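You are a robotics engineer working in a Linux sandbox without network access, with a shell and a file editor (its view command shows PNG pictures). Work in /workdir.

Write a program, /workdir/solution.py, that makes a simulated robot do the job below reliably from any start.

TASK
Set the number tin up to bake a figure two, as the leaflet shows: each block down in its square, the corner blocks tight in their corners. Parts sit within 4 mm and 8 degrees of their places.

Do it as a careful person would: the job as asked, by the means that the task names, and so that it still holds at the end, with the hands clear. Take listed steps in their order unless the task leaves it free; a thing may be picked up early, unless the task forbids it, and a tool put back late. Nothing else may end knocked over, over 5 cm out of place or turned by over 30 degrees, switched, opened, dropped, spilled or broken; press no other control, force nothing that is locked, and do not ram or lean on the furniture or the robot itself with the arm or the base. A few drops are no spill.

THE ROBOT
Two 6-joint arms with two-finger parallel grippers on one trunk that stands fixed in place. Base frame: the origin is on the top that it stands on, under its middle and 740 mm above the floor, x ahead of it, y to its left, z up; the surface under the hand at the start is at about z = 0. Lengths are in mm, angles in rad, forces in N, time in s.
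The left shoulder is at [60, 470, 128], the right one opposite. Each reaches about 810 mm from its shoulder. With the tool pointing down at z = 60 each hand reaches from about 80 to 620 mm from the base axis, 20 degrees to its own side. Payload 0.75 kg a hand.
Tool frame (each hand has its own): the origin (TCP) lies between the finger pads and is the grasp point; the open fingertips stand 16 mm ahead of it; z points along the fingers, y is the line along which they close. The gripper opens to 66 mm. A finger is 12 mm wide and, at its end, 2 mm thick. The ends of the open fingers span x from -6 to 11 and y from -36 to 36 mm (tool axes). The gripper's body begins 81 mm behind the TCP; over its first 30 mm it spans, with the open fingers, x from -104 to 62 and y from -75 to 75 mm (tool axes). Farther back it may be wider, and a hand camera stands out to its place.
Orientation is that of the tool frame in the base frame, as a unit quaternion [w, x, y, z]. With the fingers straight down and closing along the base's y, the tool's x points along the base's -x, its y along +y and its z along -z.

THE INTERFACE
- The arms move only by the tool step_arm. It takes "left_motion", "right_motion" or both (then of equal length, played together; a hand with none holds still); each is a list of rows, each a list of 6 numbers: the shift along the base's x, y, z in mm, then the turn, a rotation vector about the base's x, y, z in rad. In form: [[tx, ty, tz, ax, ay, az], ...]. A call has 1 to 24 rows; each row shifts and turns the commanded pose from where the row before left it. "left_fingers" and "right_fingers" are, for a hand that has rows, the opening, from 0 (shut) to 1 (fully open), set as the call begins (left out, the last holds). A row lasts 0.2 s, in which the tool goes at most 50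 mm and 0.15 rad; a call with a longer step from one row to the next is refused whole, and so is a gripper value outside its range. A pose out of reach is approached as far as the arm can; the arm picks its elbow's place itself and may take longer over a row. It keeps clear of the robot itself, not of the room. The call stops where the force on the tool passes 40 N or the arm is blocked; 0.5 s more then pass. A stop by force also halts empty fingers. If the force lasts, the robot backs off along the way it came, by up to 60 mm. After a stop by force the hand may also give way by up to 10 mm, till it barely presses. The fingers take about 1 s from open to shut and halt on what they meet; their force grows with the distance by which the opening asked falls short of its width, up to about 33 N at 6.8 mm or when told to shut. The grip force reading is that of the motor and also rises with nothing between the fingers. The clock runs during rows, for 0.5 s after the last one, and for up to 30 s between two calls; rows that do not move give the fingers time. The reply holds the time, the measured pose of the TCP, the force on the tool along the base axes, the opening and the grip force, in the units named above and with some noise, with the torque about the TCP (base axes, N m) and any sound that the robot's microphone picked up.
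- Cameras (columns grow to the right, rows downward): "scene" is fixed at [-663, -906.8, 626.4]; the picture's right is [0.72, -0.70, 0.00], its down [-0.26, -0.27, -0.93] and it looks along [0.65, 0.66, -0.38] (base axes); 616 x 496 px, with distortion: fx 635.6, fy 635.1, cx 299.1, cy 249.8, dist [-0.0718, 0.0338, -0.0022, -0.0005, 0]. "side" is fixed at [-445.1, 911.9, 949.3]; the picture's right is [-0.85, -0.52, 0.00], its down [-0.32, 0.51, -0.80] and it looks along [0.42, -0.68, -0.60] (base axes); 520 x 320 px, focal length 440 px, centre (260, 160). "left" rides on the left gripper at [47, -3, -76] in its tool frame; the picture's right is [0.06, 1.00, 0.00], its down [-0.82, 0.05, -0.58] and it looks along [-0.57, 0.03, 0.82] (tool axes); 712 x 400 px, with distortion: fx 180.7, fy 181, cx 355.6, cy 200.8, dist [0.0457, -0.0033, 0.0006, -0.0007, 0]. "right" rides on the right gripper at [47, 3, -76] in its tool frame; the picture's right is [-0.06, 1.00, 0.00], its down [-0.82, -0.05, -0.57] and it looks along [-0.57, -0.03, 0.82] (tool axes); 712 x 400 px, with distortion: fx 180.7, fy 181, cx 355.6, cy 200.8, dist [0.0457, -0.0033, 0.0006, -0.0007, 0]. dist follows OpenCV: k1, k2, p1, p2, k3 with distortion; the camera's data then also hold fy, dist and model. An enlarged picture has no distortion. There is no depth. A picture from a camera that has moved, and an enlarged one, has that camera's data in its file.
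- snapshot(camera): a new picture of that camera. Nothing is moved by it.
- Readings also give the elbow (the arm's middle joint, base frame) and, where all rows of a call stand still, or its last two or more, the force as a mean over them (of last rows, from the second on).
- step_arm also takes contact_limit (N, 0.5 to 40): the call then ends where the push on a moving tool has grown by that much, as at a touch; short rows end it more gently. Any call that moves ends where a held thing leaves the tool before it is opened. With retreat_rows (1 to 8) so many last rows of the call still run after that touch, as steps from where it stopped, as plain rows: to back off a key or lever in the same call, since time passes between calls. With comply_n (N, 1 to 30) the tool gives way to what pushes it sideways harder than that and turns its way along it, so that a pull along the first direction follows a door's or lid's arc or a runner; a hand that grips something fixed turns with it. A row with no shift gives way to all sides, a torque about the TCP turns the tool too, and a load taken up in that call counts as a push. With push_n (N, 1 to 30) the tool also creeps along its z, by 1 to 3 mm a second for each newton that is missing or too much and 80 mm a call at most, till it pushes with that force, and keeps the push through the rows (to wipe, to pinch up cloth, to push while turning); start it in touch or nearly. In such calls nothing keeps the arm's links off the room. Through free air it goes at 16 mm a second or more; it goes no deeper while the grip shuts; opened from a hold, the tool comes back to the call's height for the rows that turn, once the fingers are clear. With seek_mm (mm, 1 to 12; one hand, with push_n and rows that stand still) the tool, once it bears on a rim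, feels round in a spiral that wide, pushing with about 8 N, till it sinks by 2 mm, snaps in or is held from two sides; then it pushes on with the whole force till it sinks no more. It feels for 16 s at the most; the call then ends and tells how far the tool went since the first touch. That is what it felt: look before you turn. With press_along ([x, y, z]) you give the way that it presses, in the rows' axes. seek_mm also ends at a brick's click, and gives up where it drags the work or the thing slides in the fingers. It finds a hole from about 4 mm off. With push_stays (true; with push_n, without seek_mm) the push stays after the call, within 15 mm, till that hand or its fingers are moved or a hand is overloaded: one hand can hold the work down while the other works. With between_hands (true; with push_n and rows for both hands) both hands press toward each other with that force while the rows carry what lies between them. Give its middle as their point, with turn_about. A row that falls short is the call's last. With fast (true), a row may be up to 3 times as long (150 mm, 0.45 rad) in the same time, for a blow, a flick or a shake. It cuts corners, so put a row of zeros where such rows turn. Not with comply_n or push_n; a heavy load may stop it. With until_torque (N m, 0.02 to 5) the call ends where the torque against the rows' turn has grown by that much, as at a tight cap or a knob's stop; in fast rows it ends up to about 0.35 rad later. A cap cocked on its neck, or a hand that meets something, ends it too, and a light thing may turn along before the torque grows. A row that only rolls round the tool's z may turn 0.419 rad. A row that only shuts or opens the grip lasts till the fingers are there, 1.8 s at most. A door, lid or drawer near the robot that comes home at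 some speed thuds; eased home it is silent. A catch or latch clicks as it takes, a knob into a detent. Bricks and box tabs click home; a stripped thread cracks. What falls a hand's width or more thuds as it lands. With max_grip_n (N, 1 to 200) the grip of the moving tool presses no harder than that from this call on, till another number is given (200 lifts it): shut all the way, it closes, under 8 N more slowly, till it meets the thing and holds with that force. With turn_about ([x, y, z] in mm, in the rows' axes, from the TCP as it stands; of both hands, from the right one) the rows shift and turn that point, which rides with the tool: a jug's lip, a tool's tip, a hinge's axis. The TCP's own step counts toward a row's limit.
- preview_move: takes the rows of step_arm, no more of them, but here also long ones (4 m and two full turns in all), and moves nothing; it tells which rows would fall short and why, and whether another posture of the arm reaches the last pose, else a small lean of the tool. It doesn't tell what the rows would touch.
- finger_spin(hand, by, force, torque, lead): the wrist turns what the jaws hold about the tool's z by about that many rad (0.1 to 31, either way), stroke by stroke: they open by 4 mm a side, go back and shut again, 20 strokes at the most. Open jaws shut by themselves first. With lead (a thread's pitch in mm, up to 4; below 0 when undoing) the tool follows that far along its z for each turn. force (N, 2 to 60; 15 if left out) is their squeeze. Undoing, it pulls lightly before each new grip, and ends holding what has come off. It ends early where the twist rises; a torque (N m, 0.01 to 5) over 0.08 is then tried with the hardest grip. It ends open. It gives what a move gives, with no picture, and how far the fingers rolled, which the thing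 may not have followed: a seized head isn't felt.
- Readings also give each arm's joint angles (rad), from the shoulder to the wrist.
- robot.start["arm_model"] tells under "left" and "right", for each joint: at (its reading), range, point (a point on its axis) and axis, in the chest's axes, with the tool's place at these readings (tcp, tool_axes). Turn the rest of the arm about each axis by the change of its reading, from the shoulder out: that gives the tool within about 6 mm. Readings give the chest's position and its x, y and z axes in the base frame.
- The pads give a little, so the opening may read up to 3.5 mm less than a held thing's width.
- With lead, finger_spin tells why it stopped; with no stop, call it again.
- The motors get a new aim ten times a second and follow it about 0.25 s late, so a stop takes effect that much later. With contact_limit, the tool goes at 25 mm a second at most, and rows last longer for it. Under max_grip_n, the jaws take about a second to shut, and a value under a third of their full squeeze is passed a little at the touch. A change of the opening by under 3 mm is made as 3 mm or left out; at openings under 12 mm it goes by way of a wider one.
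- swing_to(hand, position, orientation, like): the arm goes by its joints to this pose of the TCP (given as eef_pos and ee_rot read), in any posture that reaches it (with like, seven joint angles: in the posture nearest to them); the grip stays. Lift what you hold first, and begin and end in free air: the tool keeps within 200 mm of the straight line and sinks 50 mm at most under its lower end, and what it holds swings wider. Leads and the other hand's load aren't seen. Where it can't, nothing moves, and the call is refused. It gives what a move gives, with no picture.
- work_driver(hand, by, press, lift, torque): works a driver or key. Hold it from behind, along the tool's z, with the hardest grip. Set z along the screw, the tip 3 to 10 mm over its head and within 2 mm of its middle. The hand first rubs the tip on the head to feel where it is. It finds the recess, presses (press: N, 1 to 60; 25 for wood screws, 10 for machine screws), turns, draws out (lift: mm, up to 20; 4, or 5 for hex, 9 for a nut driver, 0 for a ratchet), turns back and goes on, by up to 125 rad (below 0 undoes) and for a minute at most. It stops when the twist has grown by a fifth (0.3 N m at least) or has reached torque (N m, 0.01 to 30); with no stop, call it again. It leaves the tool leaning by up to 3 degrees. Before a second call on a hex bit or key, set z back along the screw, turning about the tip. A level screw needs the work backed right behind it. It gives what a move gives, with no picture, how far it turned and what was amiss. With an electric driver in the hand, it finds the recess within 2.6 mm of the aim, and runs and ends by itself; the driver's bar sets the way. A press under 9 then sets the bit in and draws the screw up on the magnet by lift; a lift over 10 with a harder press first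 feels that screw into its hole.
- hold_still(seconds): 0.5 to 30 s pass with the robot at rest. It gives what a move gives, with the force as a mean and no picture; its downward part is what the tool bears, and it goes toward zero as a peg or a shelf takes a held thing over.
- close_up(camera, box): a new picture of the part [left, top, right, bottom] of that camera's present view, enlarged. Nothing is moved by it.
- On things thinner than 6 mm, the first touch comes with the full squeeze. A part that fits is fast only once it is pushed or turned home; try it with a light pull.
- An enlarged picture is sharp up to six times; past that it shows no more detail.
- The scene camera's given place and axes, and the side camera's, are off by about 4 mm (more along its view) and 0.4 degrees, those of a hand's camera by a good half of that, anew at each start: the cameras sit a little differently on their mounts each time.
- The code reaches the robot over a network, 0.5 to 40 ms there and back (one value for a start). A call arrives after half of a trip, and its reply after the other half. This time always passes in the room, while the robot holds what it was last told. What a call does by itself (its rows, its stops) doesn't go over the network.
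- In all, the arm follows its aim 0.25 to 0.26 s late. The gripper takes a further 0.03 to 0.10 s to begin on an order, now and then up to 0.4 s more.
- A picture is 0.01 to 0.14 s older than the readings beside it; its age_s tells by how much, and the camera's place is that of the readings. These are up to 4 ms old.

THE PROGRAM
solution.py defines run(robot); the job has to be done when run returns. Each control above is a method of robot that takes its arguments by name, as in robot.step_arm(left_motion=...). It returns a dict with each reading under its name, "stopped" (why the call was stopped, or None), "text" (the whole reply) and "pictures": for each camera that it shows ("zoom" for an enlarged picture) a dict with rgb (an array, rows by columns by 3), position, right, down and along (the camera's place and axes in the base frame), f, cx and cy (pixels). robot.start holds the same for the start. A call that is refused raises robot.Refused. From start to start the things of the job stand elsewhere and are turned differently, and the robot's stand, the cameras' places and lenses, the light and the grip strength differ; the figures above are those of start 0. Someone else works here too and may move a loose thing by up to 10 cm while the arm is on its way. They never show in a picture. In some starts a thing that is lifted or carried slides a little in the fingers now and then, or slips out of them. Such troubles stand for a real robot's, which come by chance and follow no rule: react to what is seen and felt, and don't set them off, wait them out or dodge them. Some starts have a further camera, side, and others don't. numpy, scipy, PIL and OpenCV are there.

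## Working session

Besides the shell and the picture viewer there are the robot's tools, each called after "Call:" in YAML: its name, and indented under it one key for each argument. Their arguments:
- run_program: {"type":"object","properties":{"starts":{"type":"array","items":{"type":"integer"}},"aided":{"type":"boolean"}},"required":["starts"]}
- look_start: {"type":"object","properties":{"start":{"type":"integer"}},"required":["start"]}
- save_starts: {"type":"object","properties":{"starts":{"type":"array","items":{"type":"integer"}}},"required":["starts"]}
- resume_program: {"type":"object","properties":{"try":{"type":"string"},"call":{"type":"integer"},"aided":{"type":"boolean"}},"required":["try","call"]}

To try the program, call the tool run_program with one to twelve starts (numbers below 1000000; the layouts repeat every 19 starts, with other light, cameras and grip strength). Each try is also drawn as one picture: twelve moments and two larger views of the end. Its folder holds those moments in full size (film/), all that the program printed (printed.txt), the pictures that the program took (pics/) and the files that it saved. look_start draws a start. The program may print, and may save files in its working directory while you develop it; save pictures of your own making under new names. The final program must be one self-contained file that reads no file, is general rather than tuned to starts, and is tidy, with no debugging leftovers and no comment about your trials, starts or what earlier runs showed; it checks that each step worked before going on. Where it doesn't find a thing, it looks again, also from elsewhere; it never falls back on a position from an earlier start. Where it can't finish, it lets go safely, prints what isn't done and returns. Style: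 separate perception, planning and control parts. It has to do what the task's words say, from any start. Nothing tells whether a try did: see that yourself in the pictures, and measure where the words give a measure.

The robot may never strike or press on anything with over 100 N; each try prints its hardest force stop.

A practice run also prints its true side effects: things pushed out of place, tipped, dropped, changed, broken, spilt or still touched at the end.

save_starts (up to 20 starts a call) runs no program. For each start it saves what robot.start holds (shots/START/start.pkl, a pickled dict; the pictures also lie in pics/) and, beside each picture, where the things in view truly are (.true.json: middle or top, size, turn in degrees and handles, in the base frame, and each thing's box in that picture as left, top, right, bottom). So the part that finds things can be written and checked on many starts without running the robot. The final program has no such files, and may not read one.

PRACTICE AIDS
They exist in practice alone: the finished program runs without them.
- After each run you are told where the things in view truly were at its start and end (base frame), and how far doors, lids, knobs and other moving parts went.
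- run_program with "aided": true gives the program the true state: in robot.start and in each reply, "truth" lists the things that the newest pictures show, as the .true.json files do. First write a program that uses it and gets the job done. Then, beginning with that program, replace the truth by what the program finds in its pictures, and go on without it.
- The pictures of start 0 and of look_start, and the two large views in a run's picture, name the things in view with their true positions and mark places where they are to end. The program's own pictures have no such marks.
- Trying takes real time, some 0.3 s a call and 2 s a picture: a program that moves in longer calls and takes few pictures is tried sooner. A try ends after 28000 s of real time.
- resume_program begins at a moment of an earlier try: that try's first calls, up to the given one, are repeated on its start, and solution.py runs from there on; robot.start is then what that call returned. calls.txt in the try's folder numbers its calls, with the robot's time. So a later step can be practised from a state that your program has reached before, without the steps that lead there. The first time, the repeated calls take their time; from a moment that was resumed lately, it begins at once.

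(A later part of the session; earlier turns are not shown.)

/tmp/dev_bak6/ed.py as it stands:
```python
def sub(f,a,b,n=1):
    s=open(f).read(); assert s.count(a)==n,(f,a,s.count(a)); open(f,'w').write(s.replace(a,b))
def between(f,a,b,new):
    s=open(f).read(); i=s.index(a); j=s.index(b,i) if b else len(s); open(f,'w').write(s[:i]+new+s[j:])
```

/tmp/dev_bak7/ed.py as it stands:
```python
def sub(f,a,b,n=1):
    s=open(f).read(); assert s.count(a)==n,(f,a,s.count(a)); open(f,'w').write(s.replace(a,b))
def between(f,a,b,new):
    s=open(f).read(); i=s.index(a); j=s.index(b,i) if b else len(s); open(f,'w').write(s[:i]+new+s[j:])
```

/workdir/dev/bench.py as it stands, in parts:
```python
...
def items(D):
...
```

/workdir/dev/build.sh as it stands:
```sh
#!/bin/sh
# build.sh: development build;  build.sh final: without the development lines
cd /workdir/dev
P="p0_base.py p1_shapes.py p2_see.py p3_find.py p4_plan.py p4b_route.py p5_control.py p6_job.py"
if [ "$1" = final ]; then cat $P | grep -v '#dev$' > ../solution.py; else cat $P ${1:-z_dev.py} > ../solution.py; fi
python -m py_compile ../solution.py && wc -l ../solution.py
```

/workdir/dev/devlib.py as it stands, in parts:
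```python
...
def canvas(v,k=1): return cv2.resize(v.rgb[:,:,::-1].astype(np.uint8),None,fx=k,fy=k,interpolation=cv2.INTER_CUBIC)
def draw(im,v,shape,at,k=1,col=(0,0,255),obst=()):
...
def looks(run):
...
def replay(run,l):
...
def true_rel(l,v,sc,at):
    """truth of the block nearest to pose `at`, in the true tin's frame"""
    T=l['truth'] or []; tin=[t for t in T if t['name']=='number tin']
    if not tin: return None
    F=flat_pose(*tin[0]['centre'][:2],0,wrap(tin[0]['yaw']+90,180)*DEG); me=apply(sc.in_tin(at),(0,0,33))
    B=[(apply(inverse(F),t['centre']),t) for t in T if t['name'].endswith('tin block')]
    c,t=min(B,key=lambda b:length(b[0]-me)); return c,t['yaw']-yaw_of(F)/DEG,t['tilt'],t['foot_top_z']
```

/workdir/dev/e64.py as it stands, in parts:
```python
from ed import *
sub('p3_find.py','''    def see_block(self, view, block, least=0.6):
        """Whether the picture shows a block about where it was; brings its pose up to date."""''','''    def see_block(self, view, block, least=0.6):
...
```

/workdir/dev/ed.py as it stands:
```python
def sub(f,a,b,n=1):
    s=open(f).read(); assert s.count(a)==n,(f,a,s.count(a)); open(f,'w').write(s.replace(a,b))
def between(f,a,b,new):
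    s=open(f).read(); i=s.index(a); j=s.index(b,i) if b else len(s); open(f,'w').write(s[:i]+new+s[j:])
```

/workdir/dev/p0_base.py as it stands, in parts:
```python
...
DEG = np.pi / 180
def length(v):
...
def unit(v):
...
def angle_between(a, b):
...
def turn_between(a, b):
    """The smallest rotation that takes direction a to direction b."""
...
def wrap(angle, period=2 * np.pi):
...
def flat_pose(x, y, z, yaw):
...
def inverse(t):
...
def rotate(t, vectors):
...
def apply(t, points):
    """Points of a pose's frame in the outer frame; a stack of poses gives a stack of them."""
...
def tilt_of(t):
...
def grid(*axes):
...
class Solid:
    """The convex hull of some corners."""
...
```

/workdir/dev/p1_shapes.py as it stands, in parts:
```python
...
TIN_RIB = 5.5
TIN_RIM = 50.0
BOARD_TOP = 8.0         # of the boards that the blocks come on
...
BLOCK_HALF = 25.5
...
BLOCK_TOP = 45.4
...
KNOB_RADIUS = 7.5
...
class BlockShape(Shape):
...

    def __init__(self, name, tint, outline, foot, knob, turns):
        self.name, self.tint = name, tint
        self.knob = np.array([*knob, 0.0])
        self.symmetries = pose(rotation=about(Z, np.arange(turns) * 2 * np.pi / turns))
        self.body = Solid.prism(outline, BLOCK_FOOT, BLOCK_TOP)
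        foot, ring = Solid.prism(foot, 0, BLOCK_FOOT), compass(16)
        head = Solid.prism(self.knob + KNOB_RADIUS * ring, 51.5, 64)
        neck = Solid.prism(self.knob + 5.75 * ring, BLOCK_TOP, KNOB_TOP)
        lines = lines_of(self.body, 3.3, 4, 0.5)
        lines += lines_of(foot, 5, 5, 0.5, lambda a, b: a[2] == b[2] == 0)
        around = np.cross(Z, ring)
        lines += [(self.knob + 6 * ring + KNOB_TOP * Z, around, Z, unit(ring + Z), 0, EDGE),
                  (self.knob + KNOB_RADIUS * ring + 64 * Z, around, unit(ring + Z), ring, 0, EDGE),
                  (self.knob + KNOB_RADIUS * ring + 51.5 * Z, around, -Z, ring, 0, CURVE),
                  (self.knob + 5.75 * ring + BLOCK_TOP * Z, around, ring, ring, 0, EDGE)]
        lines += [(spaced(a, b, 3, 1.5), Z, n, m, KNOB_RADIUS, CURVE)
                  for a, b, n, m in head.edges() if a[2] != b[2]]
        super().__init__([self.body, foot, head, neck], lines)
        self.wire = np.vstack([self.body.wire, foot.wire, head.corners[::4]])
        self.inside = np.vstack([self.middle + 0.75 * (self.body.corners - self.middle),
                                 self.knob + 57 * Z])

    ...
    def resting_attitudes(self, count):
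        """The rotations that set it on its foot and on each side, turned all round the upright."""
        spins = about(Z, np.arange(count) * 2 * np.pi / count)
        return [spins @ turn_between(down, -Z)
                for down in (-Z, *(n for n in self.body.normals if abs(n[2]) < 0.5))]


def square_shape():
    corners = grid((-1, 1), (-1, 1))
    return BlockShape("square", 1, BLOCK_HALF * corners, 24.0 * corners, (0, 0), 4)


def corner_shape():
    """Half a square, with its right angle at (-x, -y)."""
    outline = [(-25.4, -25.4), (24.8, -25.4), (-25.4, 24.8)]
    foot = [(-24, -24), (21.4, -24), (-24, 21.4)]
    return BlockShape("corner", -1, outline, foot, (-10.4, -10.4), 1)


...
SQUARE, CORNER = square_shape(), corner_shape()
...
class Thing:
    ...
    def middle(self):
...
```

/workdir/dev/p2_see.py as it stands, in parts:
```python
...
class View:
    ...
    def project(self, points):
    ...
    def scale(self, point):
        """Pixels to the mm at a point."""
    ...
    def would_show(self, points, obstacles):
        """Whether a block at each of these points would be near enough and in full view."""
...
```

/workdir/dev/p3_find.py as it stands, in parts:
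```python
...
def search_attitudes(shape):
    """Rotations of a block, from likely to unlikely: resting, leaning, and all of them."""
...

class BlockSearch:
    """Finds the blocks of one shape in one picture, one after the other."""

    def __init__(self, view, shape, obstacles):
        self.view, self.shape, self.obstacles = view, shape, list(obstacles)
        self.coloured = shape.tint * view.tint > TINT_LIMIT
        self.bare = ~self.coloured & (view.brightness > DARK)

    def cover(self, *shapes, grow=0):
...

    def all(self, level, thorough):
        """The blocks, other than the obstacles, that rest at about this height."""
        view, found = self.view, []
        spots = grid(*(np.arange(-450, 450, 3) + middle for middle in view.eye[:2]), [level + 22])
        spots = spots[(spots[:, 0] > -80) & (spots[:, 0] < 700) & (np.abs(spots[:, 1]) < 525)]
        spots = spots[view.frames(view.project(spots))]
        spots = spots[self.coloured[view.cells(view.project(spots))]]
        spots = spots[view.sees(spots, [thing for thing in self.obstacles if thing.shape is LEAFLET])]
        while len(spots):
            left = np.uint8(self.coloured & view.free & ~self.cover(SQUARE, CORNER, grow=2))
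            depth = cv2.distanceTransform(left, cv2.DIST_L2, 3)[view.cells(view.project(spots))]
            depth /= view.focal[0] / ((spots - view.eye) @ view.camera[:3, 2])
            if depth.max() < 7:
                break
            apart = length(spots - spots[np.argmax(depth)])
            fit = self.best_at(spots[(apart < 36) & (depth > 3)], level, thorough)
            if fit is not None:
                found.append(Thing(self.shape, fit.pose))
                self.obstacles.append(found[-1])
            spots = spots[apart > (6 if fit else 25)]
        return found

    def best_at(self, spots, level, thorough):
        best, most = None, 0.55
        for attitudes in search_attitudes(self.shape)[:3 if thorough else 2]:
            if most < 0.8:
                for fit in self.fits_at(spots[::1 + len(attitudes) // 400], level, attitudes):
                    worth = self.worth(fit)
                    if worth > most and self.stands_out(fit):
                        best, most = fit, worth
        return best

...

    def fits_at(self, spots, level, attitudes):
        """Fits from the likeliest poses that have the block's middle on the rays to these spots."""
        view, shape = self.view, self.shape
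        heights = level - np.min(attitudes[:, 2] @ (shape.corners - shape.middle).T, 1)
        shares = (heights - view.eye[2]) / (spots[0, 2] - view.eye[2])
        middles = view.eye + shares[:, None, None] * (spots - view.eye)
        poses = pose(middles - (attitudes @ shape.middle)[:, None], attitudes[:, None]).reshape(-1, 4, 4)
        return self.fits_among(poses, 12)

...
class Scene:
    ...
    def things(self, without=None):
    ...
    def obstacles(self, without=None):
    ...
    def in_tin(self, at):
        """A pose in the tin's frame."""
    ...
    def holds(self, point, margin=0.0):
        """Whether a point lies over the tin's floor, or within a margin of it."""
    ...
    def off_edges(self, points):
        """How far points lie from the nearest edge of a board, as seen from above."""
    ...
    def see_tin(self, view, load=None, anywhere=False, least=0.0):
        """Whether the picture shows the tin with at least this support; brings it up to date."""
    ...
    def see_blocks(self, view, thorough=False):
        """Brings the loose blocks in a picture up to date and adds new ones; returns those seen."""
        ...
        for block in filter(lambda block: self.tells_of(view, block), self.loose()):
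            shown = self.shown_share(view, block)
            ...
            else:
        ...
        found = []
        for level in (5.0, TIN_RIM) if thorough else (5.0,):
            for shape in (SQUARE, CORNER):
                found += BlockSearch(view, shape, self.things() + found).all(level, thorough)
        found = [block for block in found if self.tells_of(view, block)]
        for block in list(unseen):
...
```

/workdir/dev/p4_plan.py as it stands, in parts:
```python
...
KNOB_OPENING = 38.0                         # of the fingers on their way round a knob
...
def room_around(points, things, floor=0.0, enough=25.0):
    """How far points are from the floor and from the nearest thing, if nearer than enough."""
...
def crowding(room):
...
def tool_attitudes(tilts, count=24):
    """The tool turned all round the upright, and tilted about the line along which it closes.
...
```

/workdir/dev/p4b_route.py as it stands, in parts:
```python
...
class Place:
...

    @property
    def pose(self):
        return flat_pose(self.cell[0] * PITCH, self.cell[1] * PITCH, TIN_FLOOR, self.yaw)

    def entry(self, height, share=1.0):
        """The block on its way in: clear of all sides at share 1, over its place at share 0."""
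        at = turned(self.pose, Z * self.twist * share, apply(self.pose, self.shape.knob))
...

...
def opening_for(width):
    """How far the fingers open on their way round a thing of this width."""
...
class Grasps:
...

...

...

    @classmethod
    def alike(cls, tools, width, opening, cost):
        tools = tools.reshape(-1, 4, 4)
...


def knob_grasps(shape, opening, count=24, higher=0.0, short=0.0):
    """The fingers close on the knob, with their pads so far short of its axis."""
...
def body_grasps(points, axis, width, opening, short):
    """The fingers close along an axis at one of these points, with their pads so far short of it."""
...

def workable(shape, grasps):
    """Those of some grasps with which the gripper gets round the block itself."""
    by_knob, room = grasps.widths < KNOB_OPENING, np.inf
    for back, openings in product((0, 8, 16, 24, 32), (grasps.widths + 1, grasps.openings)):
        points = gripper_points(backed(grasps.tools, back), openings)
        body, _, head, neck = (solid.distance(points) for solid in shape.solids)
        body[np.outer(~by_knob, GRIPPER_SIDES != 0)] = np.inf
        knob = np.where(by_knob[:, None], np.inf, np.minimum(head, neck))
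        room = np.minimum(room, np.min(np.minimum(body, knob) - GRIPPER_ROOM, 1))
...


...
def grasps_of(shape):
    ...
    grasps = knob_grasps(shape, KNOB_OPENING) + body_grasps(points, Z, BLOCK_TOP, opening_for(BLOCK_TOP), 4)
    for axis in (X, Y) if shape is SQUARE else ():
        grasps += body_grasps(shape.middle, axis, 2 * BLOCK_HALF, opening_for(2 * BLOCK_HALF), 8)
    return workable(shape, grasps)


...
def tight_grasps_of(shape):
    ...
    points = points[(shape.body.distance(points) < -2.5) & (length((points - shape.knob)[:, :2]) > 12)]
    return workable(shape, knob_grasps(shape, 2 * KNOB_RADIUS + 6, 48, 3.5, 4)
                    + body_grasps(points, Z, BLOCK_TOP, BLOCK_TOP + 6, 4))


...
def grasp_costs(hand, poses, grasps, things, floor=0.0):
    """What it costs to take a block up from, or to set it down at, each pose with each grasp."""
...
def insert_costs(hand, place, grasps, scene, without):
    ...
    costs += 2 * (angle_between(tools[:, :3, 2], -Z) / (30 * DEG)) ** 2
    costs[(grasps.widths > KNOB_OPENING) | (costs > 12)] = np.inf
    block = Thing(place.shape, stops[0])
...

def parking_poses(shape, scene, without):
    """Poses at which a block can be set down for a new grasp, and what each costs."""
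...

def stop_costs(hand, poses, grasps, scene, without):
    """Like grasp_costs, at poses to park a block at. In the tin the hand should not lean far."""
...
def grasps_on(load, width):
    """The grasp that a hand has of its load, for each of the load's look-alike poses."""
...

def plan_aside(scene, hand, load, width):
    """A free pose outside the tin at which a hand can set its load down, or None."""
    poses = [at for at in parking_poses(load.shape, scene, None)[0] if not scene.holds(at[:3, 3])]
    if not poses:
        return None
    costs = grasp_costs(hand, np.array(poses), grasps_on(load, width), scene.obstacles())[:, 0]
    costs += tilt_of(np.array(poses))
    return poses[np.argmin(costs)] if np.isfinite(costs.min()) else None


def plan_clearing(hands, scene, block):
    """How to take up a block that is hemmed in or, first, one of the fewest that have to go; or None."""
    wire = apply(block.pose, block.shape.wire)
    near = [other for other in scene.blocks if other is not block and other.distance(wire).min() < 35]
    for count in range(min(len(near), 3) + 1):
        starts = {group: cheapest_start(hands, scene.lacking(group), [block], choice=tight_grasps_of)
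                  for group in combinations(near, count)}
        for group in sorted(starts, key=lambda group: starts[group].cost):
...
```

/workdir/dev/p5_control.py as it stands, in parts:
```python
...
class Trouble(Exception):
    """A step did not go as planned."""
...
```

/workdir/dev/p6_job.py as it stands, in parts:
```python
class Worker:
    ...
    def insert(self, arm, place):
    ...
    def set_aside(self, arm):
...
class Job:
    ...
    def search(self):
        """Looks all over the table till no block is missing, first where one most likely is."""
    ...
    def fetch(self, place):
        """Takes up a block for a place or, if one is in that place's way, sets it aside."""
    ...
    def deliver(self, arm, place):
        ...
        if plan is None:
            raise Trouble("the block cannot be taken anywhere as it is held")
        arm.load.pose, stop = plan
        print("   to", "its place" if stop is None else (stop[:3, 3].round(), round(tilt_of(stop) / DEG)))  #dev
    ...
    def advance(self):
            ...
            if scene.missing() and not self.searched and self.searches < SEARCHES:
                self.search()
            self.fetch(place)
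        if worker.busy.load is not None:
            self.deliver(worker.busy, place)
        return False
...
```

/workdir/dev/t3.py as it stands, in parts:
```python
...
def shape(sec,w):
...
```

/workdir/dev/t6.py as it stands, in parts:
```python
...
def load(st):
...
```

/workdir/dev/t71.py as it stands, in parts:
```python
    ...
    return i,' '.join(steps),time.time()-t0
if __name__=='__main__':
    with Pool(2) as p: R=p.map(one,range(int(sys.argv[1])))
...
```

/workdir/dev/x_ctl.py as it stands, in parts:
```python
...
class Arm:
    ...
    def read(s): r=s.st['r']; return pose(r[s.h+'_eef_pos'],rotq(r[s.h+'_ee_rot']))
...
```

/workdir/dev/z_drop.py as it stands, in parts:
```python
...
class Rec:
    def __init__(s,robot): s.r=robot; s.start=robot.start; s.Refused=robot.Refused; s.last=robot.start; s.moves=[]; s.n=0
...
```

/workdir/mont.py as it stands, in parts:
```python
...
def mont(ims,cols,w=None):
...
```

View /tmp/v.png

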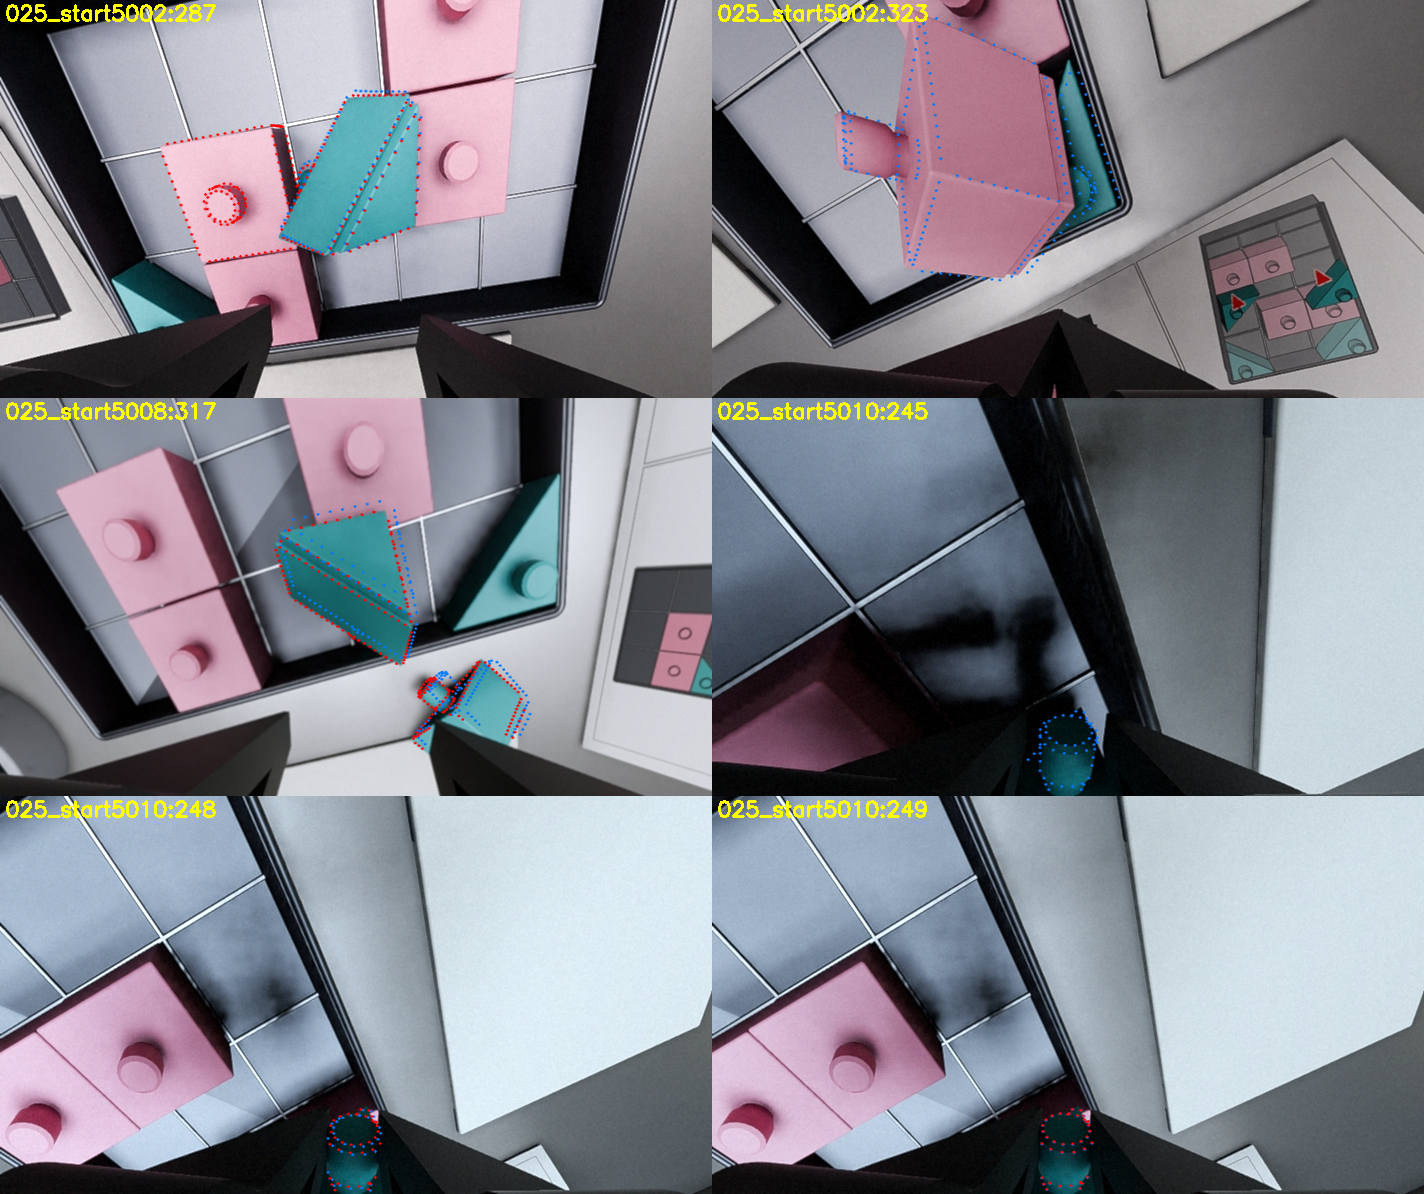

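```bash
cd /workdir/dev; python - <<'EOF'
import glob,re
for d in sorted(glob.glob('/workdir/runs/025_*/log.txt')):
    ls=open(d).read().split('\n'); pic=0; plan=''; npic=0
    for i,l in enumerate(ls):
        if l.startswith('    [pic'): pic=int(l[9:-1]); npic+=1
        if ' cost ' in l: plan=l; npic=0
        if l.startswith('Trying') and 'TEST' not in l and 'left the tool' not in l and 'no hand can' not in l and 'no room to set' not in l:
            m=re.search(r'(\w+) cost (\S+) width (\S+) tilt (\d+) from (\[.*\]) leaning (\d+)',plan)
            print(d[23:27],pic,f'+{npic}',l[14:40],'|',m and ' '.join(m.groups()) or plan[:70],'|',ls[i-1].strip()[:62])
EOF
```

```text
5000 151 +2 the square is no longer wh | left 11.2 15.0 45 [183. 257.  22.] 90 | square at [180. 254.  23.] worth -2.45 moved [0.1 0.8 0.4] [-0
5000 158 +1 the square has moved. | left 11.1 15.0 45 [171. 307.  22.] 90 | unseen square [171. 307.  22.] tilt 90 shown 1.00 again True
5000 163 +1 the square has moved. | left 11.4 15.0 45 [171. 308.  20.] 82 | unseen square [171. 308.  20.] tilt 82 shown 1.00 again True
5000 422 +1 the corner has moved. | left 4.1 15.0 0 [284. -33.  38.] 9 | unseen corner [284. -33.  38.] tilt 9 shown 1.00 again True
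5000 438 +1 the corner is no longer wh | right inf 15.0 60 [306. -55.  25.] 114 | corner at [306. -55.  25.] worth -0.04 moved [15.6 -0.9 -2.4] 
5000 451 +1 the corner is no longer wh | right inf 15.0 60 [305. -54.  23.] 113 | corner at [305. -54.  23.] worth -0.12 moved [1.6 0.7 4. ] [ 0
5000 475 +1 the corner is no longer wh | right 26.1 45.4 90 [282. -60.  17.] 97 | unseen corner [282. -60.  17.] tilt 97 shown 1.00 again False
5000 499 +5 the hand does not get to t | left 30.0 45.4 90 [283. -55.  23.] 105 | grasp miss [3.9 0.2 4.6]
5000 514 +1 the corner is no longer wh |    clearing corner at [285. -54.  24.] by left cost 4.0 width 45.4 ope | unseen corner [285. -54.  24.] tilt 105 shown 1.00 again False
5000 526 +1 the hand has no room at th | left 30.5 45.4 90 [286. -59.  22.] 106 | unseen corner [286. -59.  22.] tilt 106 shown 1.00 again True
5001 340 +29 no square block is to be f | right 13.2 15.0 15 [ 413. -221.   35.] 3 | seat upper middle square: [-1.2  0.6 -0.1] [-0.1  0.   0. ]
5001 347 +1 the corner is no longer wh | right 29.2 45.4 90 [394.  42.  43.] 98 | unseen corner [393.  46.  43.] tilt 98 shown 0.79 again False
5001 403 +22 no square block is to be f | right 29.2 45.4 90 [394.  42.  43.] 98 | unseen corner [393.  43.  42.] tilt 99 shown 0.87 again True
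5002 105 +1 the square has moved. | left 20.5 51.0 105 [384. 185.  31.] 86 | unseen square [384. 185.  31.] tilt 86 shown 1.00 again True
5002 208 +8 the block met something on | right 14.2 15.0 15 [ 336. -218.   38.] 21 | z 16: off aim [-1.6 -1.  -7.8] [-1.2  0.8  1.6]
5003 176 +1 the corner has moved. | right 7.8 15.0 10 [ 187. -191.   38.] 1 | unseen corner [ 171. -204.   34.] tilt 0 shown 0.84 again Fals
5003 309 +1 the corner has moved. | right 27.9 15.0 45 [ 191. -394.   13.] 91 | unseen corner [ 191. -394.   13.] tilt 91 shown 1.00 again Tru
5004 157 +1 the corner is no longer wh | left 29.0 45.4 90 [211.  71.  34.] 104 | unseen corner [219.  72.  34.] tilt 104 shown 0.96 again False
5004 165 +1 the corner is no longer wh | right 29.2 45.4 90 [213.  73.  37.] 105 | unseen corner [217.  63.  37.] tilt 105 shown 0.91 again False
5004 172 +1 the corner is no longer wh | left 18.1 15.0 45 [211.  72.  19.] 92 | unseen corner [ 290. -226.   36.] tilt 1 shown 0.46 again Fals
5004 180 +1 the corner is no longer wh | left 17.6 15.0 45 [219.  62.  61.] 88 | unseen corner [224.  55.  61.] tilt 88 shown 1.00 again False
5004 189 +1 the corner is no longer wh | left 21.9 15.0 60 [204.  53.  20.] 94 | unseen corner [209.  46.  20.] tilt 94 shown 0.85 again False
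5005 50 +2 the square is no longer wh | left 0.4 15.0 0 [276. 208.  30.] 8 | square at [262. 203.  35.] worth -2.88 moved [0. 0. 0.] [0. 0.
5005 222 +10 the tin is not where it wa | left 11.9 15.0 30 [315.  45.  40.] 33 | tin hits 41 support 0.64 moved [ 0.4  0.1 -1.6] [-0.1  0.  -0.
5006 195 +14 the top left corner does n | right 14.4 15.0 30 [ 397. -300.   35.] 2 | tin hits 42 support 0.59 moved [ 1.1 -0.4 -0.1] [-0.1 -0.1  0.
5006 305 +1 the corner is no longer wh | right 13.7 15.0 30 [167. -85.  40.] 88 | unseen corner [167. -85.  40.] tilt 88 shown 1.00 again False
5006 362 +1 the corner is no longer wh | right 14.7 15.0 45 [324. -39.  32.] 64 | unseen corner [320. -46.  32.] tilt 64 shown 0.68 again False
5006 401 +1 the corner is no longer wh | right 21.6 15.0 60 [174. -82.  32.] 91 | unseen corner [174. -82.  32.] tilt 91 shown 0.98 again False
5006 412 +1 the corner is no longer wh |    clearing corner at [170. -77.  37.] by right cost 5.3 width 45.4 op | unseen corner [170. -77.  37.] tilt 91 shown 0.93 again False
5006 423 +1 the corner is no longer wh | right 30.6 45.4 90 [166. -83.  35.] 90 | unseen corner [166. -83.  35.] tilt 90 shown 0.98 again False
5006 448 +1 the corner is no longer wh | right 23.9 15.0 60 [342. -55.  28.] 88 | unseen corner [342. -55.  28.] tilt 88 shown 0.82 again False
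5006 469 +5 the fingers missed the cor | right 34.4 45.4 90 [352. -40.  23.] 90 | width 30.4
5006 512 +1 the corner has moved. | right 25.5 45.4 90 [200. -89.  26.] 96 | unseen corner [200. -89.  26.] tilt 96 shown 1.00 again True
5007 108 +1 the square is no longer wh | left 8.8 15.0 30 [425. 195.  28.] 84 | unseen corner [429. -58.  33.] tilt 1 shown 0.54 again False
5007 163 +1 the corner is no longer wh | left 12.2 15.0 30 [214.  41.  52.] 41 | unseen corner [427. -49.  33.] tilt 1 shown 0.14 again True
5007 261 +1 the corner is no longer wh | left 11.1 15.0 30 [439. -24.  31.] 1 | corner at [439. -24.  31.] worth -1.56 moved [ -9.6 -11.1   1.
5007 350 +1 the corner is no longer wh | left 28.8 45.4 90 [-14.  95.  89.] 80 | unseen corner [-14.  95.  89.] tilt 80 shown 1.00 again False
5007 356 +1 the corner has moved. | left 15.1 15.0 45 [317. 282.  27.] 90 | unseen corner [317. 282.  27.] tilt 90 shown 1.00 again True
5008 21 +2 the square is no longer wh | left 0.4 15.0 0 [236. 352.  34.] 0 | square at [235. 355.  33.] worth -2.88 moved [0. 0. 0.] [0. 0.
5008 312 +28 no square block is to be f | right 13.1 15.0 30 [ 157. -297.   33.] 10 | seat upper middle square: [-0.2  1.2 -0.2] [ 0. -0. -0.]
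5008 325 +1 the corner is no longer wh |    clearing corner at [294.  40.  57.] by right cost 7.9 width 45.4 op | unseen corner [301.  35.  57.] tilt 141 shown 0.79 again False
5008 394 +1 the corner is no longer wh | left 6.6 15.0 15 [384. 114.  30.] 9 | unseen corner [384. 114.  30.] tilt 9 shown 0.89 again False
5008 405 +2 the corner is no longer wh | left 26.9 45.4 90 [347. -46.  30.] 102 | corner at [345. -66.  19.] worth 0.22 moved [-2.3  0.2 -0.3] [
5009 188 +5 the hand does not get to t |    clearing square at [216.  17.  30.] by left cost 0.0 width 15.0 ope | grasp miss [2.4 6.6 8.8]
5009 239 +26 no square block is to be f |    clearing square at [216.  17.  30.] by left cost 0.0 width 15.0 ope | seat lower middle square: [-0.   0.1 -0. ] [0.1 0.1 0.5]
5009 374 +26 no square block is to be f | right 3.4 15.0 0 [ 367. -167.   20.] 3 | tin hits 70 support 0.61 moved [-0.9  0.3  1.8] [ 1.  -0.5  0.
5009 412 +1 the corner is no longer wh | right 4.1 15.0 15 [ 178. -304.   81.] 11 | unseen corner [ 198. -349.   31.] tilt 3 shown 0.87 again True
5009 492 +14 no square block is to be f | right 9.0 15.0 0 [ 198. -351.   30.] 1 | seat top right corner: [-0.2  0.3 -0.1] [-0.2 -0.2  0.5]
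5009 551 +38 no square block is to be f | right 9.0 15.0 0 [ 198. -351.   30.] 1 | seat upper middle square: [ 0.4  0.8 -0.2] [ 0.1 -0.  -0.3]
5009 586 +1 the corner is no longer wh | left 0.3 15.0 15 [353.  85.  34.] 7 | unseen corner [361.  83.  34.] tilt 7 shown 1.00 again False
5009 627 +1 the corner is no longer wh | right 32.4 45.4 90 [ 227. -363.   40.] 137 | unseen corner [ 280. -409.   14.] tilt 89 shown 0.51 again Fal
5010 251 +6 the block cannot be taken  |    clearing corner at [315.  60.  39.] by left cost 3.0 width 15.0 ope | tin anywhere hits 404 support 0.98 at [323.  19.  -0.]
```

```bash
cd /workdir/dev; python - <<'EOF'
from devlib import *
for r,a,b in (('025_start5004',145,200),('025_start5006',295,425),('025_start5000',425,480)):
    print(r,[n for n in sorted(looks(r)) if a<=n<=b])
EOF
```

```text
025_start5004 [146, 149, 153, 157, 161, 165, 169, 172, 175, 177, 180, 183, 185, 189, 192, 194, 197, 199]
025_start5006 [297, 300, 305, 308, 310, 312, 314, 316, 318, 320, 322, 326, 329, 331, 333, 336, 339, 343, 345, 347, 349, 352, 354, 356, 358, 362, 365, 367, 370, 372, 374, 377, 380, 382, 385, 387, 393, 396, 398, 401, 404, 406, 408, 412, 417, 420, 423]
025_start5000 [425, 428, 435, 438, 442, 445, 447, 451, 456, 459, 461, 464, 471, 475, 480]
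```

```bash
cd /workdir/dev; python t37.py 025_start5004:153,157,165,172,177,180
```

```text
(no output)
```

View /tmp/v.png

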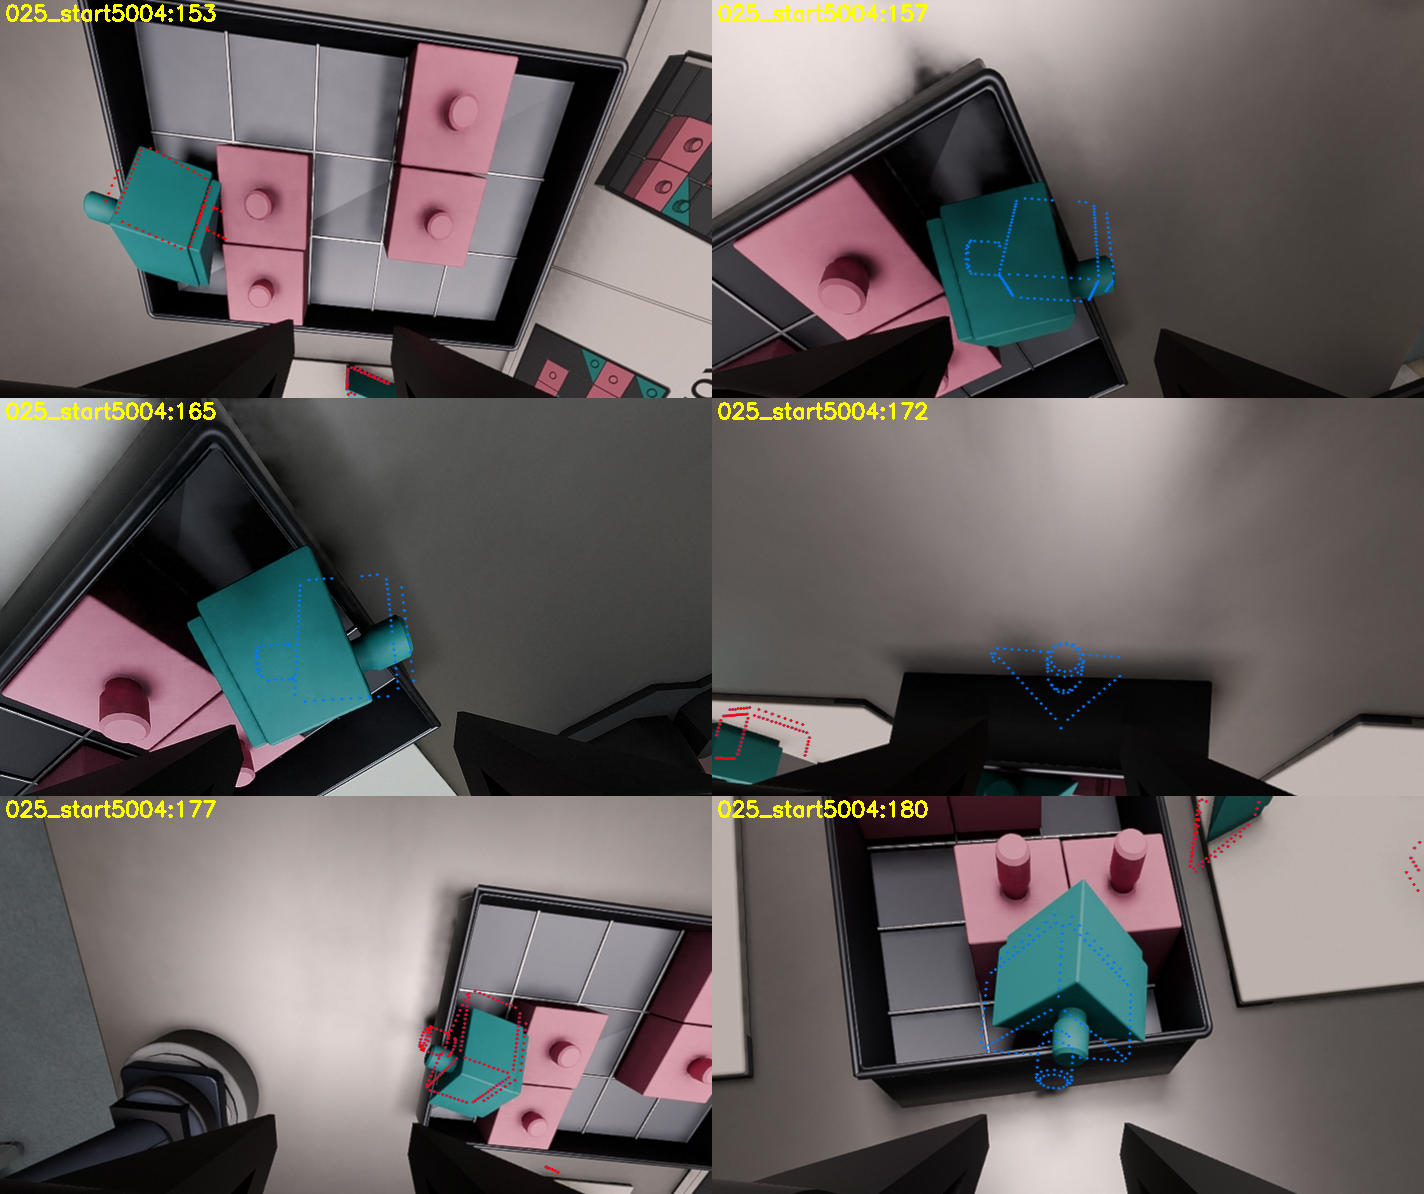

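```bash
cd /workdir/dev; cat > t72.py <<'EOF'
from devlib import *
from multiprocessing import Pool
import io,contextlib
def strays(l):
    T=l['truth'] or []; tin=[t for t in T if t['name']=='number tin']
    if not tin: return None,[]
    F=flat_pose(*tin[0]['centre'][:2],0,wrap(tin[0]['yaw']+90,180)*DEG)
    B=[(t['name'][:6],apply(inverse(F),t['centre']),t['tilt']) for t in T if t['name'].endswith('tin block')]
    return F,B
def one(a):
    run,n=a; l=looks(run)[n]; v,sc,load=replay(run,l); t0=time.time()
    with contextlib.redirect_stdout(io.StringIO()):
        if not sc.see_tin(v,least=0.78): return None
        F,B=strays(l)
        odd=[b for b in B if abs(b[1][0])<175 and abs(b[1][1])<123 and b[2]>12]
        odd=[b for b in odd if v.would_show(apply(sc.tin.pose,b[1])[None],[])[0]]
        if not odd: return None
        b=odd[0]; sc.blocks=[x for x in sc.blocks if length(apply(sc.in_tin(x.pose),(0,0,33))-b[1])>70 or x in sc.placed.values() or x.shape.name!=b[0]]
        old=list(sc.blocks); sc.see_blocks(v,thorough=True)
    new=[x for x in sc.blocks if x not in old]
    errs=[(length(apply(sc.in_tin(x.pose),(0,0,33))-b[1]),abs(tilt_of(x.pose)/DEG-b[2])) for x in new if x.shape.name==b[0]]
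    false=sum(min(length(apply(sc.in_tin(x.pose),(0,0,33))-c[1]) for c in B if c[0]==x.shape.name)>45 for x in new if any(c[0]==x.shape.name for c in B))
    return run,n,b[0],b[2],*(min(errs) if errs else (99,99)),false,time.time()-t0
if __name__=='__main__':
    jobs=[]
    for d in sorted(glob.glob(f'/workdir/runs/{sys.argv[1]}/log.pkl')):
        run=d.split('/')[3]
        for n,l in looks(run).items():
            if n>20 and not l['load'] and l['reading'][2,3]>95 and any(abs(b[1][0])<175 and abs(b[1][1])<123 and b[2]>12 for b in strays(l)[1]): jobs.append((run,n))
    with Pool(2) as p: R=[r for r in p.map(one,jobs[::int(sys.argv[2])],1) if r]
    bad=[r for r in R if r[4]>10 or r[5]>12]
    print(len(jobs),len(R),'missed',sum(r[4]==99 for r in R),'wrong',sum(r[4]!=99 for r in bad),'false',sum(r[6] for r in R),'median',np.median([r[4] for r in R]).round(1),'time',np.mean([r[7] for r in R]).round(1))
    print(' '.join(f'{r[0][-4:]}:{r[1]}({r[2][0]}{r[3]:.0f},{r[4]:.0f},{r[5]:.0f})' for r in bad))
EOF
time python t72.py '025_*' 1
```

```text
Still running in the background as job /tmp/bash_jobs.1000/cb58b1d0e792 (pid 10452).
```

```bash
cd /workdir/dev; cat > /tmp/e3.py <<'EOF'
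import sys; sys.path.insert(0,'/workdir/dev')
from ed import *
f='p1_shapes.py'
sub(f,'''    def __init__(self, name, tint, outline, foot, knob, turns):
        self.name, self.tint = name, tint
''','''    def __init__(self, name, tint, outline, foot, knob, turns, across):
        self.name, self.tint = name, tint
        self.across = across        # the level directions along which two fingers can hold it
''')
sub(f,'24.0 * corners, (0, 0), 4)','24.0 * corners, (0, 0), 4, (X, Y))')
sub(f,'(-10.4, -10.4), 1)','(-10.4, -10.4), 1, (unit(X + Y),))')
f='p4b_route.py'
sub(f,'''    @classmethod
    def alike(''','''    @property
    def by_knob(self):
        return self.widths < 3 * KNOB_RADIUS

    @classmethod
    def alike(''')
sub(f,'''def workable(shape''','''def side_grasps(shape, heights, margin, short):
    """The fingers close across the body at one of these heights, opened a margin wider than it is."""
    for axis in shape.across:
        ends = shape.body.corners @ axis
        points = (ends.min() + ends.max()) / 2 * axis + np.outer(heights, Z)
        yield body_grasps(points, axis, np.ptp(ends), np.ptp(ends) + margin, short)


def workable(shape''')
sub(f,'''    by_knob, room = grasps.widths < KNOB_OPENING, np.inf
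''','''    room = np.inf
''')
sub(f,'np.outer(~by_knob,','np.outer(~grasps.by_knob,')
sub(f,'np.where(by_knob[:, None]','np.where(grasps.by_knob[:, None]')
sub(f,'''    for axis in (X, Y) if shape is SQUARE else ():
        grasps += body_grasps(shape.middle, axis, 2 * BLOCK_HALF, opening_for(2 * BLOCK_HALF), 8)
    return workable(shape, grasps)
''','''    return workable(shape, sum(side_grasps(shape, shape.middle[2:], 12, 8), grasps))
''')
sub(f,'''    return workable(shape, knob_grasps(shape, 2 * KNOB_RADIUS + 6, 48, 3.5, 4)
                    + body_grasps(points, Z, BLOCK_TOP, BLOCK_TOP + 6, 4))
''','''    grasps = knob_grasps(shape, 2 * KNOB_RADIUS + 6, 48, 3.5, 4)
    grasps += body_grasps(points, Z, BLOCK_TOP, BLOCK_TOP + 6, 4)
    return workable(shape, sum(side_grasps(shape, (12, 19, 26, 33, 40), 7, 4), grasps))
''')
sub(f,'costs[(grasps.widths > KNOB_OPENING) | (costs > 12)]','costs[~grasps.by_knob | (costs > 12)]')
between(f,'def parking_poses(','def stop_costs(','''def poses_aside(shape, attitudes, scene, without):
    """Poses of a block in these attitudes at the few roomiest spots to both sides of the tin."""
    spots = grid(np.arange(150, 400, 15), np.arange(-405, 406, 15), [30])
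    room = room_around(spots, scene.obstacles(without), -200, 110)
    drawback = np.abs(np.abs(spots[:, 1]) - 230) / 8 + 3 * np.maximum(50 - scene.off_edges(spots), 0)
    heights = BOARD_TOP / 2 - np.min(attitudes[:, 2] @ (shape.corners - shape.middle).T, 1)
    poses = [np.zeros((0, 4, 4))]
    for side in (-1, 1, -1, 1):
        merit = np.where((spots[:, 1] * side > 0) & (room >= 60), room - drawback, -np.inf)
        spot = spots[np.argmax(merit)]
        if np.isfinite(merit.max()) and not scene.holds(spot):
            poses.append(pose(spot * (1, 1, 0) + np.outer(heights, Z) - attitudes @ shape.middle, attitudes))
            room = np.minimum(room, length(spots - spot) - 30)
    return np.vstack(poses)


def parking_poses(shape, scene, without):
    """Poses at which a block can be set down for a new grasp, and what each costs."""
    attitudes = shape.resting_attitudes(12)
    spots = apply(scene.tin.pose, grid(np.arange(-100, 101, 25), (-46, -23, 0, 23, 46), [TIN_RIB]))
    inside = pose(spots[:, None] - attitudes[0] @ shape.knob, attitudes[0]).reshape(-1, 4, 4)
    room = room_around(apply(inside, shape.wire), scene.obstacles(without), -100).min(1)
    aside = poses_aside(shape, np.vstack(attitudes), scene, without)
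    return np.vstack([inside[room > 6], aside]), np.r_[1 + crowding(room[room > 6] - 6), np.zeros(len(aside))]


''')
between(f,'def plan_aside(','def plan_clearing(','''def plan_aside(scene, hand, load, width):
    """A free pose outside the tin at which a hand can set its load down, or None.

    If the hand cannot have it rest on a face there, it is left to tip onto the nearest one.
    """
    shape = load.shape
    held = tool_attitudes((-40, -20, 0, 20, 40, 60), 12)[0] @ load.pose[:3, :3]
    poses = poses_aside(shape, np.vstack([*shape.resting_attitudes(12), held]), scene, None)
    if not len(poses):
        return None
    tipping = angle_between(rotate(poses, shape.downs), -Z).min(1)
    costs = grasp_costs(hand, poses, grasps_on(load, width), scene.obstacles())[:, 0]
    costs += tilt_of(poses) + 20 * tipping
    return poses[np.argmin(costs)] if np.isfinite(costs.min()) else None


''')
f='p1_shapes.py'
sub(f,'''        return [spins @ turn_between(down, -Z)
                for down in (-Z, *(n for n in self.body.normals if abs(n[2]) < 0.5))]
''','''        return [spins @ turn_between(down, -Z) for down in self.downs]
''')
sub(f,'''        foot, ring = Solid.prism''','''        self.downs = np.array([-Z, *(n for n in self.body.normals if abs(n[2]) < 0.5)])    # of faces to rest on
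        foot, ring = Solid.prism''')
f='p6_job.py'
sub(f,'''            raise Trouble("the block cannot be taken anywhere as it is held")
''','''            self.worker.set_aside(arm)
            return
''')
sub(f,'''                self.search()
            self.fetch(place)
''','''                self.search()
                return False
            self.fetch(place)
''')
EOF
python /tmp/e3.py; ./build.sh z_drop.py
```

```text
2400 ../solution.py
```

```bash
cat /tmp/bash_jobs.1000/cb58b1d0e792/stdout /tmp/bash_jobs.1000/cb58b1d0e792/stderr
```

```text
439 160 missed 46 wrong 42 false 5 median 13.6 time 6.6
5000:250(c58,17,98) 5000:425(c114,99,99) 5001:287(c96,11,4) 5001:290(c96,27,2) 5001:338(c96,29,4) 5001:340(c96,27,0) 5001:351(c96,28,4) 5001:406(c96,30,3) 5001:413(c96,28,0) 5002:283(c140,11,3) 5002:285(c140,99,99) 5002:287(c140,99,99) 5002:291(c140,99,99) 5002:293(c140,99,99) 5002:301(s62,99,99) 5002:307(s62,99,99) 5002:311(s62,12,2) 5002:313(s62,99,99) 5002:321(s62,99,99) 5002:323(s62,99,99) 5004:153(c89,18,15) 5004:157(c89,21,5) 5004:161(c89,15,16) 5004:169(c89,46,3) 5004:177(c89,45,4) 5004:180(c89,99,99) 5004:183(c89,46,5) 5004:185(c89,43,5) 5004:192(c89,45,2) 5004:197(c89,217,13) 5004:304(c52,14,68) 5004:309(c52,99,99) 5004:381(c55,15,61) 5005:202(c34,99,99) 5005:204(c34,99,99) 5005:324(c90,99,99) 5006:300(c56,99,99) 5006:308(c90,3,16) 5006:310(c90,11,1) 5006:312(c56,99,99) 5006:326(c90,99,99) 5006:358(c56,15,8) 5006:362(c56,99,99) 5006:370(c56,17,68) 5006:432(c90,99,99) 5006:458(c90,32,1) 5006:461(c90,15,4) 5007:157(c40,16,101) 5007:168(c40,233,35) 5007:171(c40,13,30) 5008:253(c140,99,99) 5008:257(c140,99,99) 5008:315(c140,99,99) 5008:319(c140,99,99) 5008:325(c140,99,99) 5008:335(c140,99,99) 5008:341(c140,99,99) 5008:345(c140,18,1) 5008:349(c140,99,99) 5008:353(c140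,18,1) 5008:355(c140,99,99) 5008:360(c140,99,99) 5008:365(c140,99,99) 5008:369(c140,15,0) 5008:398(c140,98,38) 5008:400(c140,59,70) 5009:173(c69,24,20) 5009:175(c69,99,99) 5009:191(c69,99,99) 5009:193(c69,32,9) 5009:195(c69,14,19) 5009:211(c69,19,33) 5009:237(c69,12,14) 5009:239(c69,99,99) 5009:241(c69,10,14) 5009:334(c52,99,99) 5009:370(c52,99,99) 5009:376(c52,99,99) 5009:380(c52,99,99) 5009:382(c52,99,99) 5009:390(c52,99,99) 5009:453(c52,99,99) 5009:502(c51,47,44) 5009:520(c51,99,99) 5009:559(c51,99,99) 5011:241(c39,99,99) 5011:388(c85,99,99) 5011:445(c85,99,99)

real	9m47.394s
user	19m9.746s
sys	0m7.457s
```

```bash
cd /workdir/dev; cat > /tmp/e4.py <<'EOF'
import sys; sys.path.insert(0,'/workdir/dev')
from ed import *
f='p3_find.py'
sub(f,'''    def all(self, level, thorough):
        """The blocks, other than the obstacles, that rest at about this height."""
        view, found = self.view, []
        spots = grid(*(np.arange(-450, 450, 3) + middle for middle in view.eye[:2]), [level + 22])
''','''    def all(self, thorough):
        """The blocks other than the obstacles; thorough, also those that lie on them or askew."""
        view, found = self.view, []
        spots = grid(*(np.arange(-450, 450, 3) + middle for middle in view.eye[:2]), [27])
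''')
sub(f,'(depth > 3)], level, thorough)','(depth > 3)], thorough)')
between(f,'    def best_at(','    def fits_at(','''    def best_at(self, spots, thorough):
        resting, leaning, every = search_attitudes(self.shape)
        trials = [(resting, 5), (leaning, 5)]
        if thorough:
            trials += [(every, level) for level in (5, TIN_RIM, TIN_RIM / 2)]
        best, most = None, -np.inf
        for attitudes, level in trials:
            if most < 0.8:
                for fit in self.fits_at(spots[::1 + len(attitudes) // 400], level, attitudes):
                    worth = self.worth(fit)
                    spill = self.spill(fit) if worth > 0.55 else 1
                    if spill < 0.6 and worth - SPILL * spill > most:
                        best, most = fit, worth - SPILL * spill
        return best

    def spill(self, fit):
        """In which share of a fit's surroundings its colour goes on, as it does on a coloured floor."""
        block = [Thing(self.shape, fit.pose)]
        inner, outer = (self.view.cover(block, round(mm * self.view.scale(block[0].middle))) for mm in (4, 12))
        around = outer & ~inner & self.view.free & ~self.cover(self.shape, grow=2)
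        return np.sum(self.coloured & around) / max(around.sum(), 1)

''')
sub(f,'''        for level in (5.0, TIN_RIM) if thorough else (5.0,):
            for shape in (SQUARE, CORNER):
                found += BlockSearch(view, shape, self.things() + found).all(level, thorough)
''','''        for shape in (SQUARE, CORNER):
            found += BlockSearch(view, shape, self.things() + found).all(thorough)
''')
sub(f,'class BlockSearch:','SPILL=1.0\nclass BlockSearch:')
EOF
python /tmp/e4.py; time python t72.py '025_*' 2
```

```text
439 79 missed 16 wrong 16 false 3 median 4.3 time 7.6
5000:425(c114,99,99) 5002:291(c140,99,99) 5002:301(s62,99,99) 5004:153(c89,13,5) 5004:161(c89,15,16) 5004:177(c89,45,4) 5004:183(c89,46,5) 5004:197(c89,217,13) 5005:204(c34,99,99) 5005:324(c90,99,99) 5006:310(c90,11,1) 5006:358(c56,27,2) 5006:370(c56,17,68) 5007:157(c40,14,102) 5007:168(c40,11,98) 5008:315(c140,99,99) 5008:319(c140,99,99) 5008:325(c140,99,99) 5008:355(c140,99,99) 5008:360(c140,99,99) 5008:400(c140,47,137) 5009:173(c69,24,20) 5009:191(c69,99,99) 5009:195(c69,14,41) 5009:211(c69,19,33) 5009:376(c52,99,99) 5009:380(c52,99,99) 5009:390(c52,99,99) 5009:453(c52,99,99) 5009:502(c51,47,44) 5010:129(s62,13,60) 5011:388(c85,99,99)
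real	5m32.450s
user	10m50.142s
sys	0m4.339s
```

```bash
cd /workdir/dev; cat > t73.py <<'EOF'
from t72 import *
def show(a):
    s,n=a.split(':'); run=glob.glob(f'/workdir/runs/*_start{s}')[-1].split('/')[-1]; n=int(n); l=looks(run)[n]; v,sc,load=replay(run,l)
    with contextlib.redirect_stdout(io.StringIO()):
        sc.see_tin(v,least=0.78); F,B=strays(l)
        odd=[b for b in B if abs(b[1][0])<175 and abs(b[1][1])<123 and b[2]>12]
        b=[b for b in odd if v.would_show(apply(sc.tin.pose,b[1])[None],[])[0]][0]
        sc.blocks=[x for x in sc.blocks if length(apply(sc.in_tin(x.pose),(0,0,33))-b[1])>70 or x in sc.placed.values() or x.shape.name!=b[0]]
        old=list(sc.blocks); sc.see_blocks(v,thorough=True)
    im=canvas(v)
    for x in sc.blocks: draw(im,v,x.shape,x.pose,1,(255,120,0) if x in old else (0,0,255),sc.things(x))
    cv2.circle(im,tuple(v.project(apply(sc.tin.pose,b[1])).round().astype(int).tolist()),5,(0,255,255),2)
    cv2.putText(im,f'{a} z{b[1][2]:.0f} t{b[2]:.0f}',(5,25),0,0.9,(0,255,255),2); return cv2.resize(im,None,fx=.75,fy=.75,interpolation=cv2.INTER_AREA)
if __name__=='__main__':
    with Pool(2) as p: cv2.imwrite('/tmp/v.png',mont(p.map(show,sys.argv[1:],1),3))
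EOF
time python t73.py 5002:291 5004:153 5004:177 5005:204 5006:358 5007:157 5008:315 5008:319 5009:173 5009:376 5009:453 5010:129
```

```text
real	0m57.800s
user	1m52.598s
sys	0m0.731s
```

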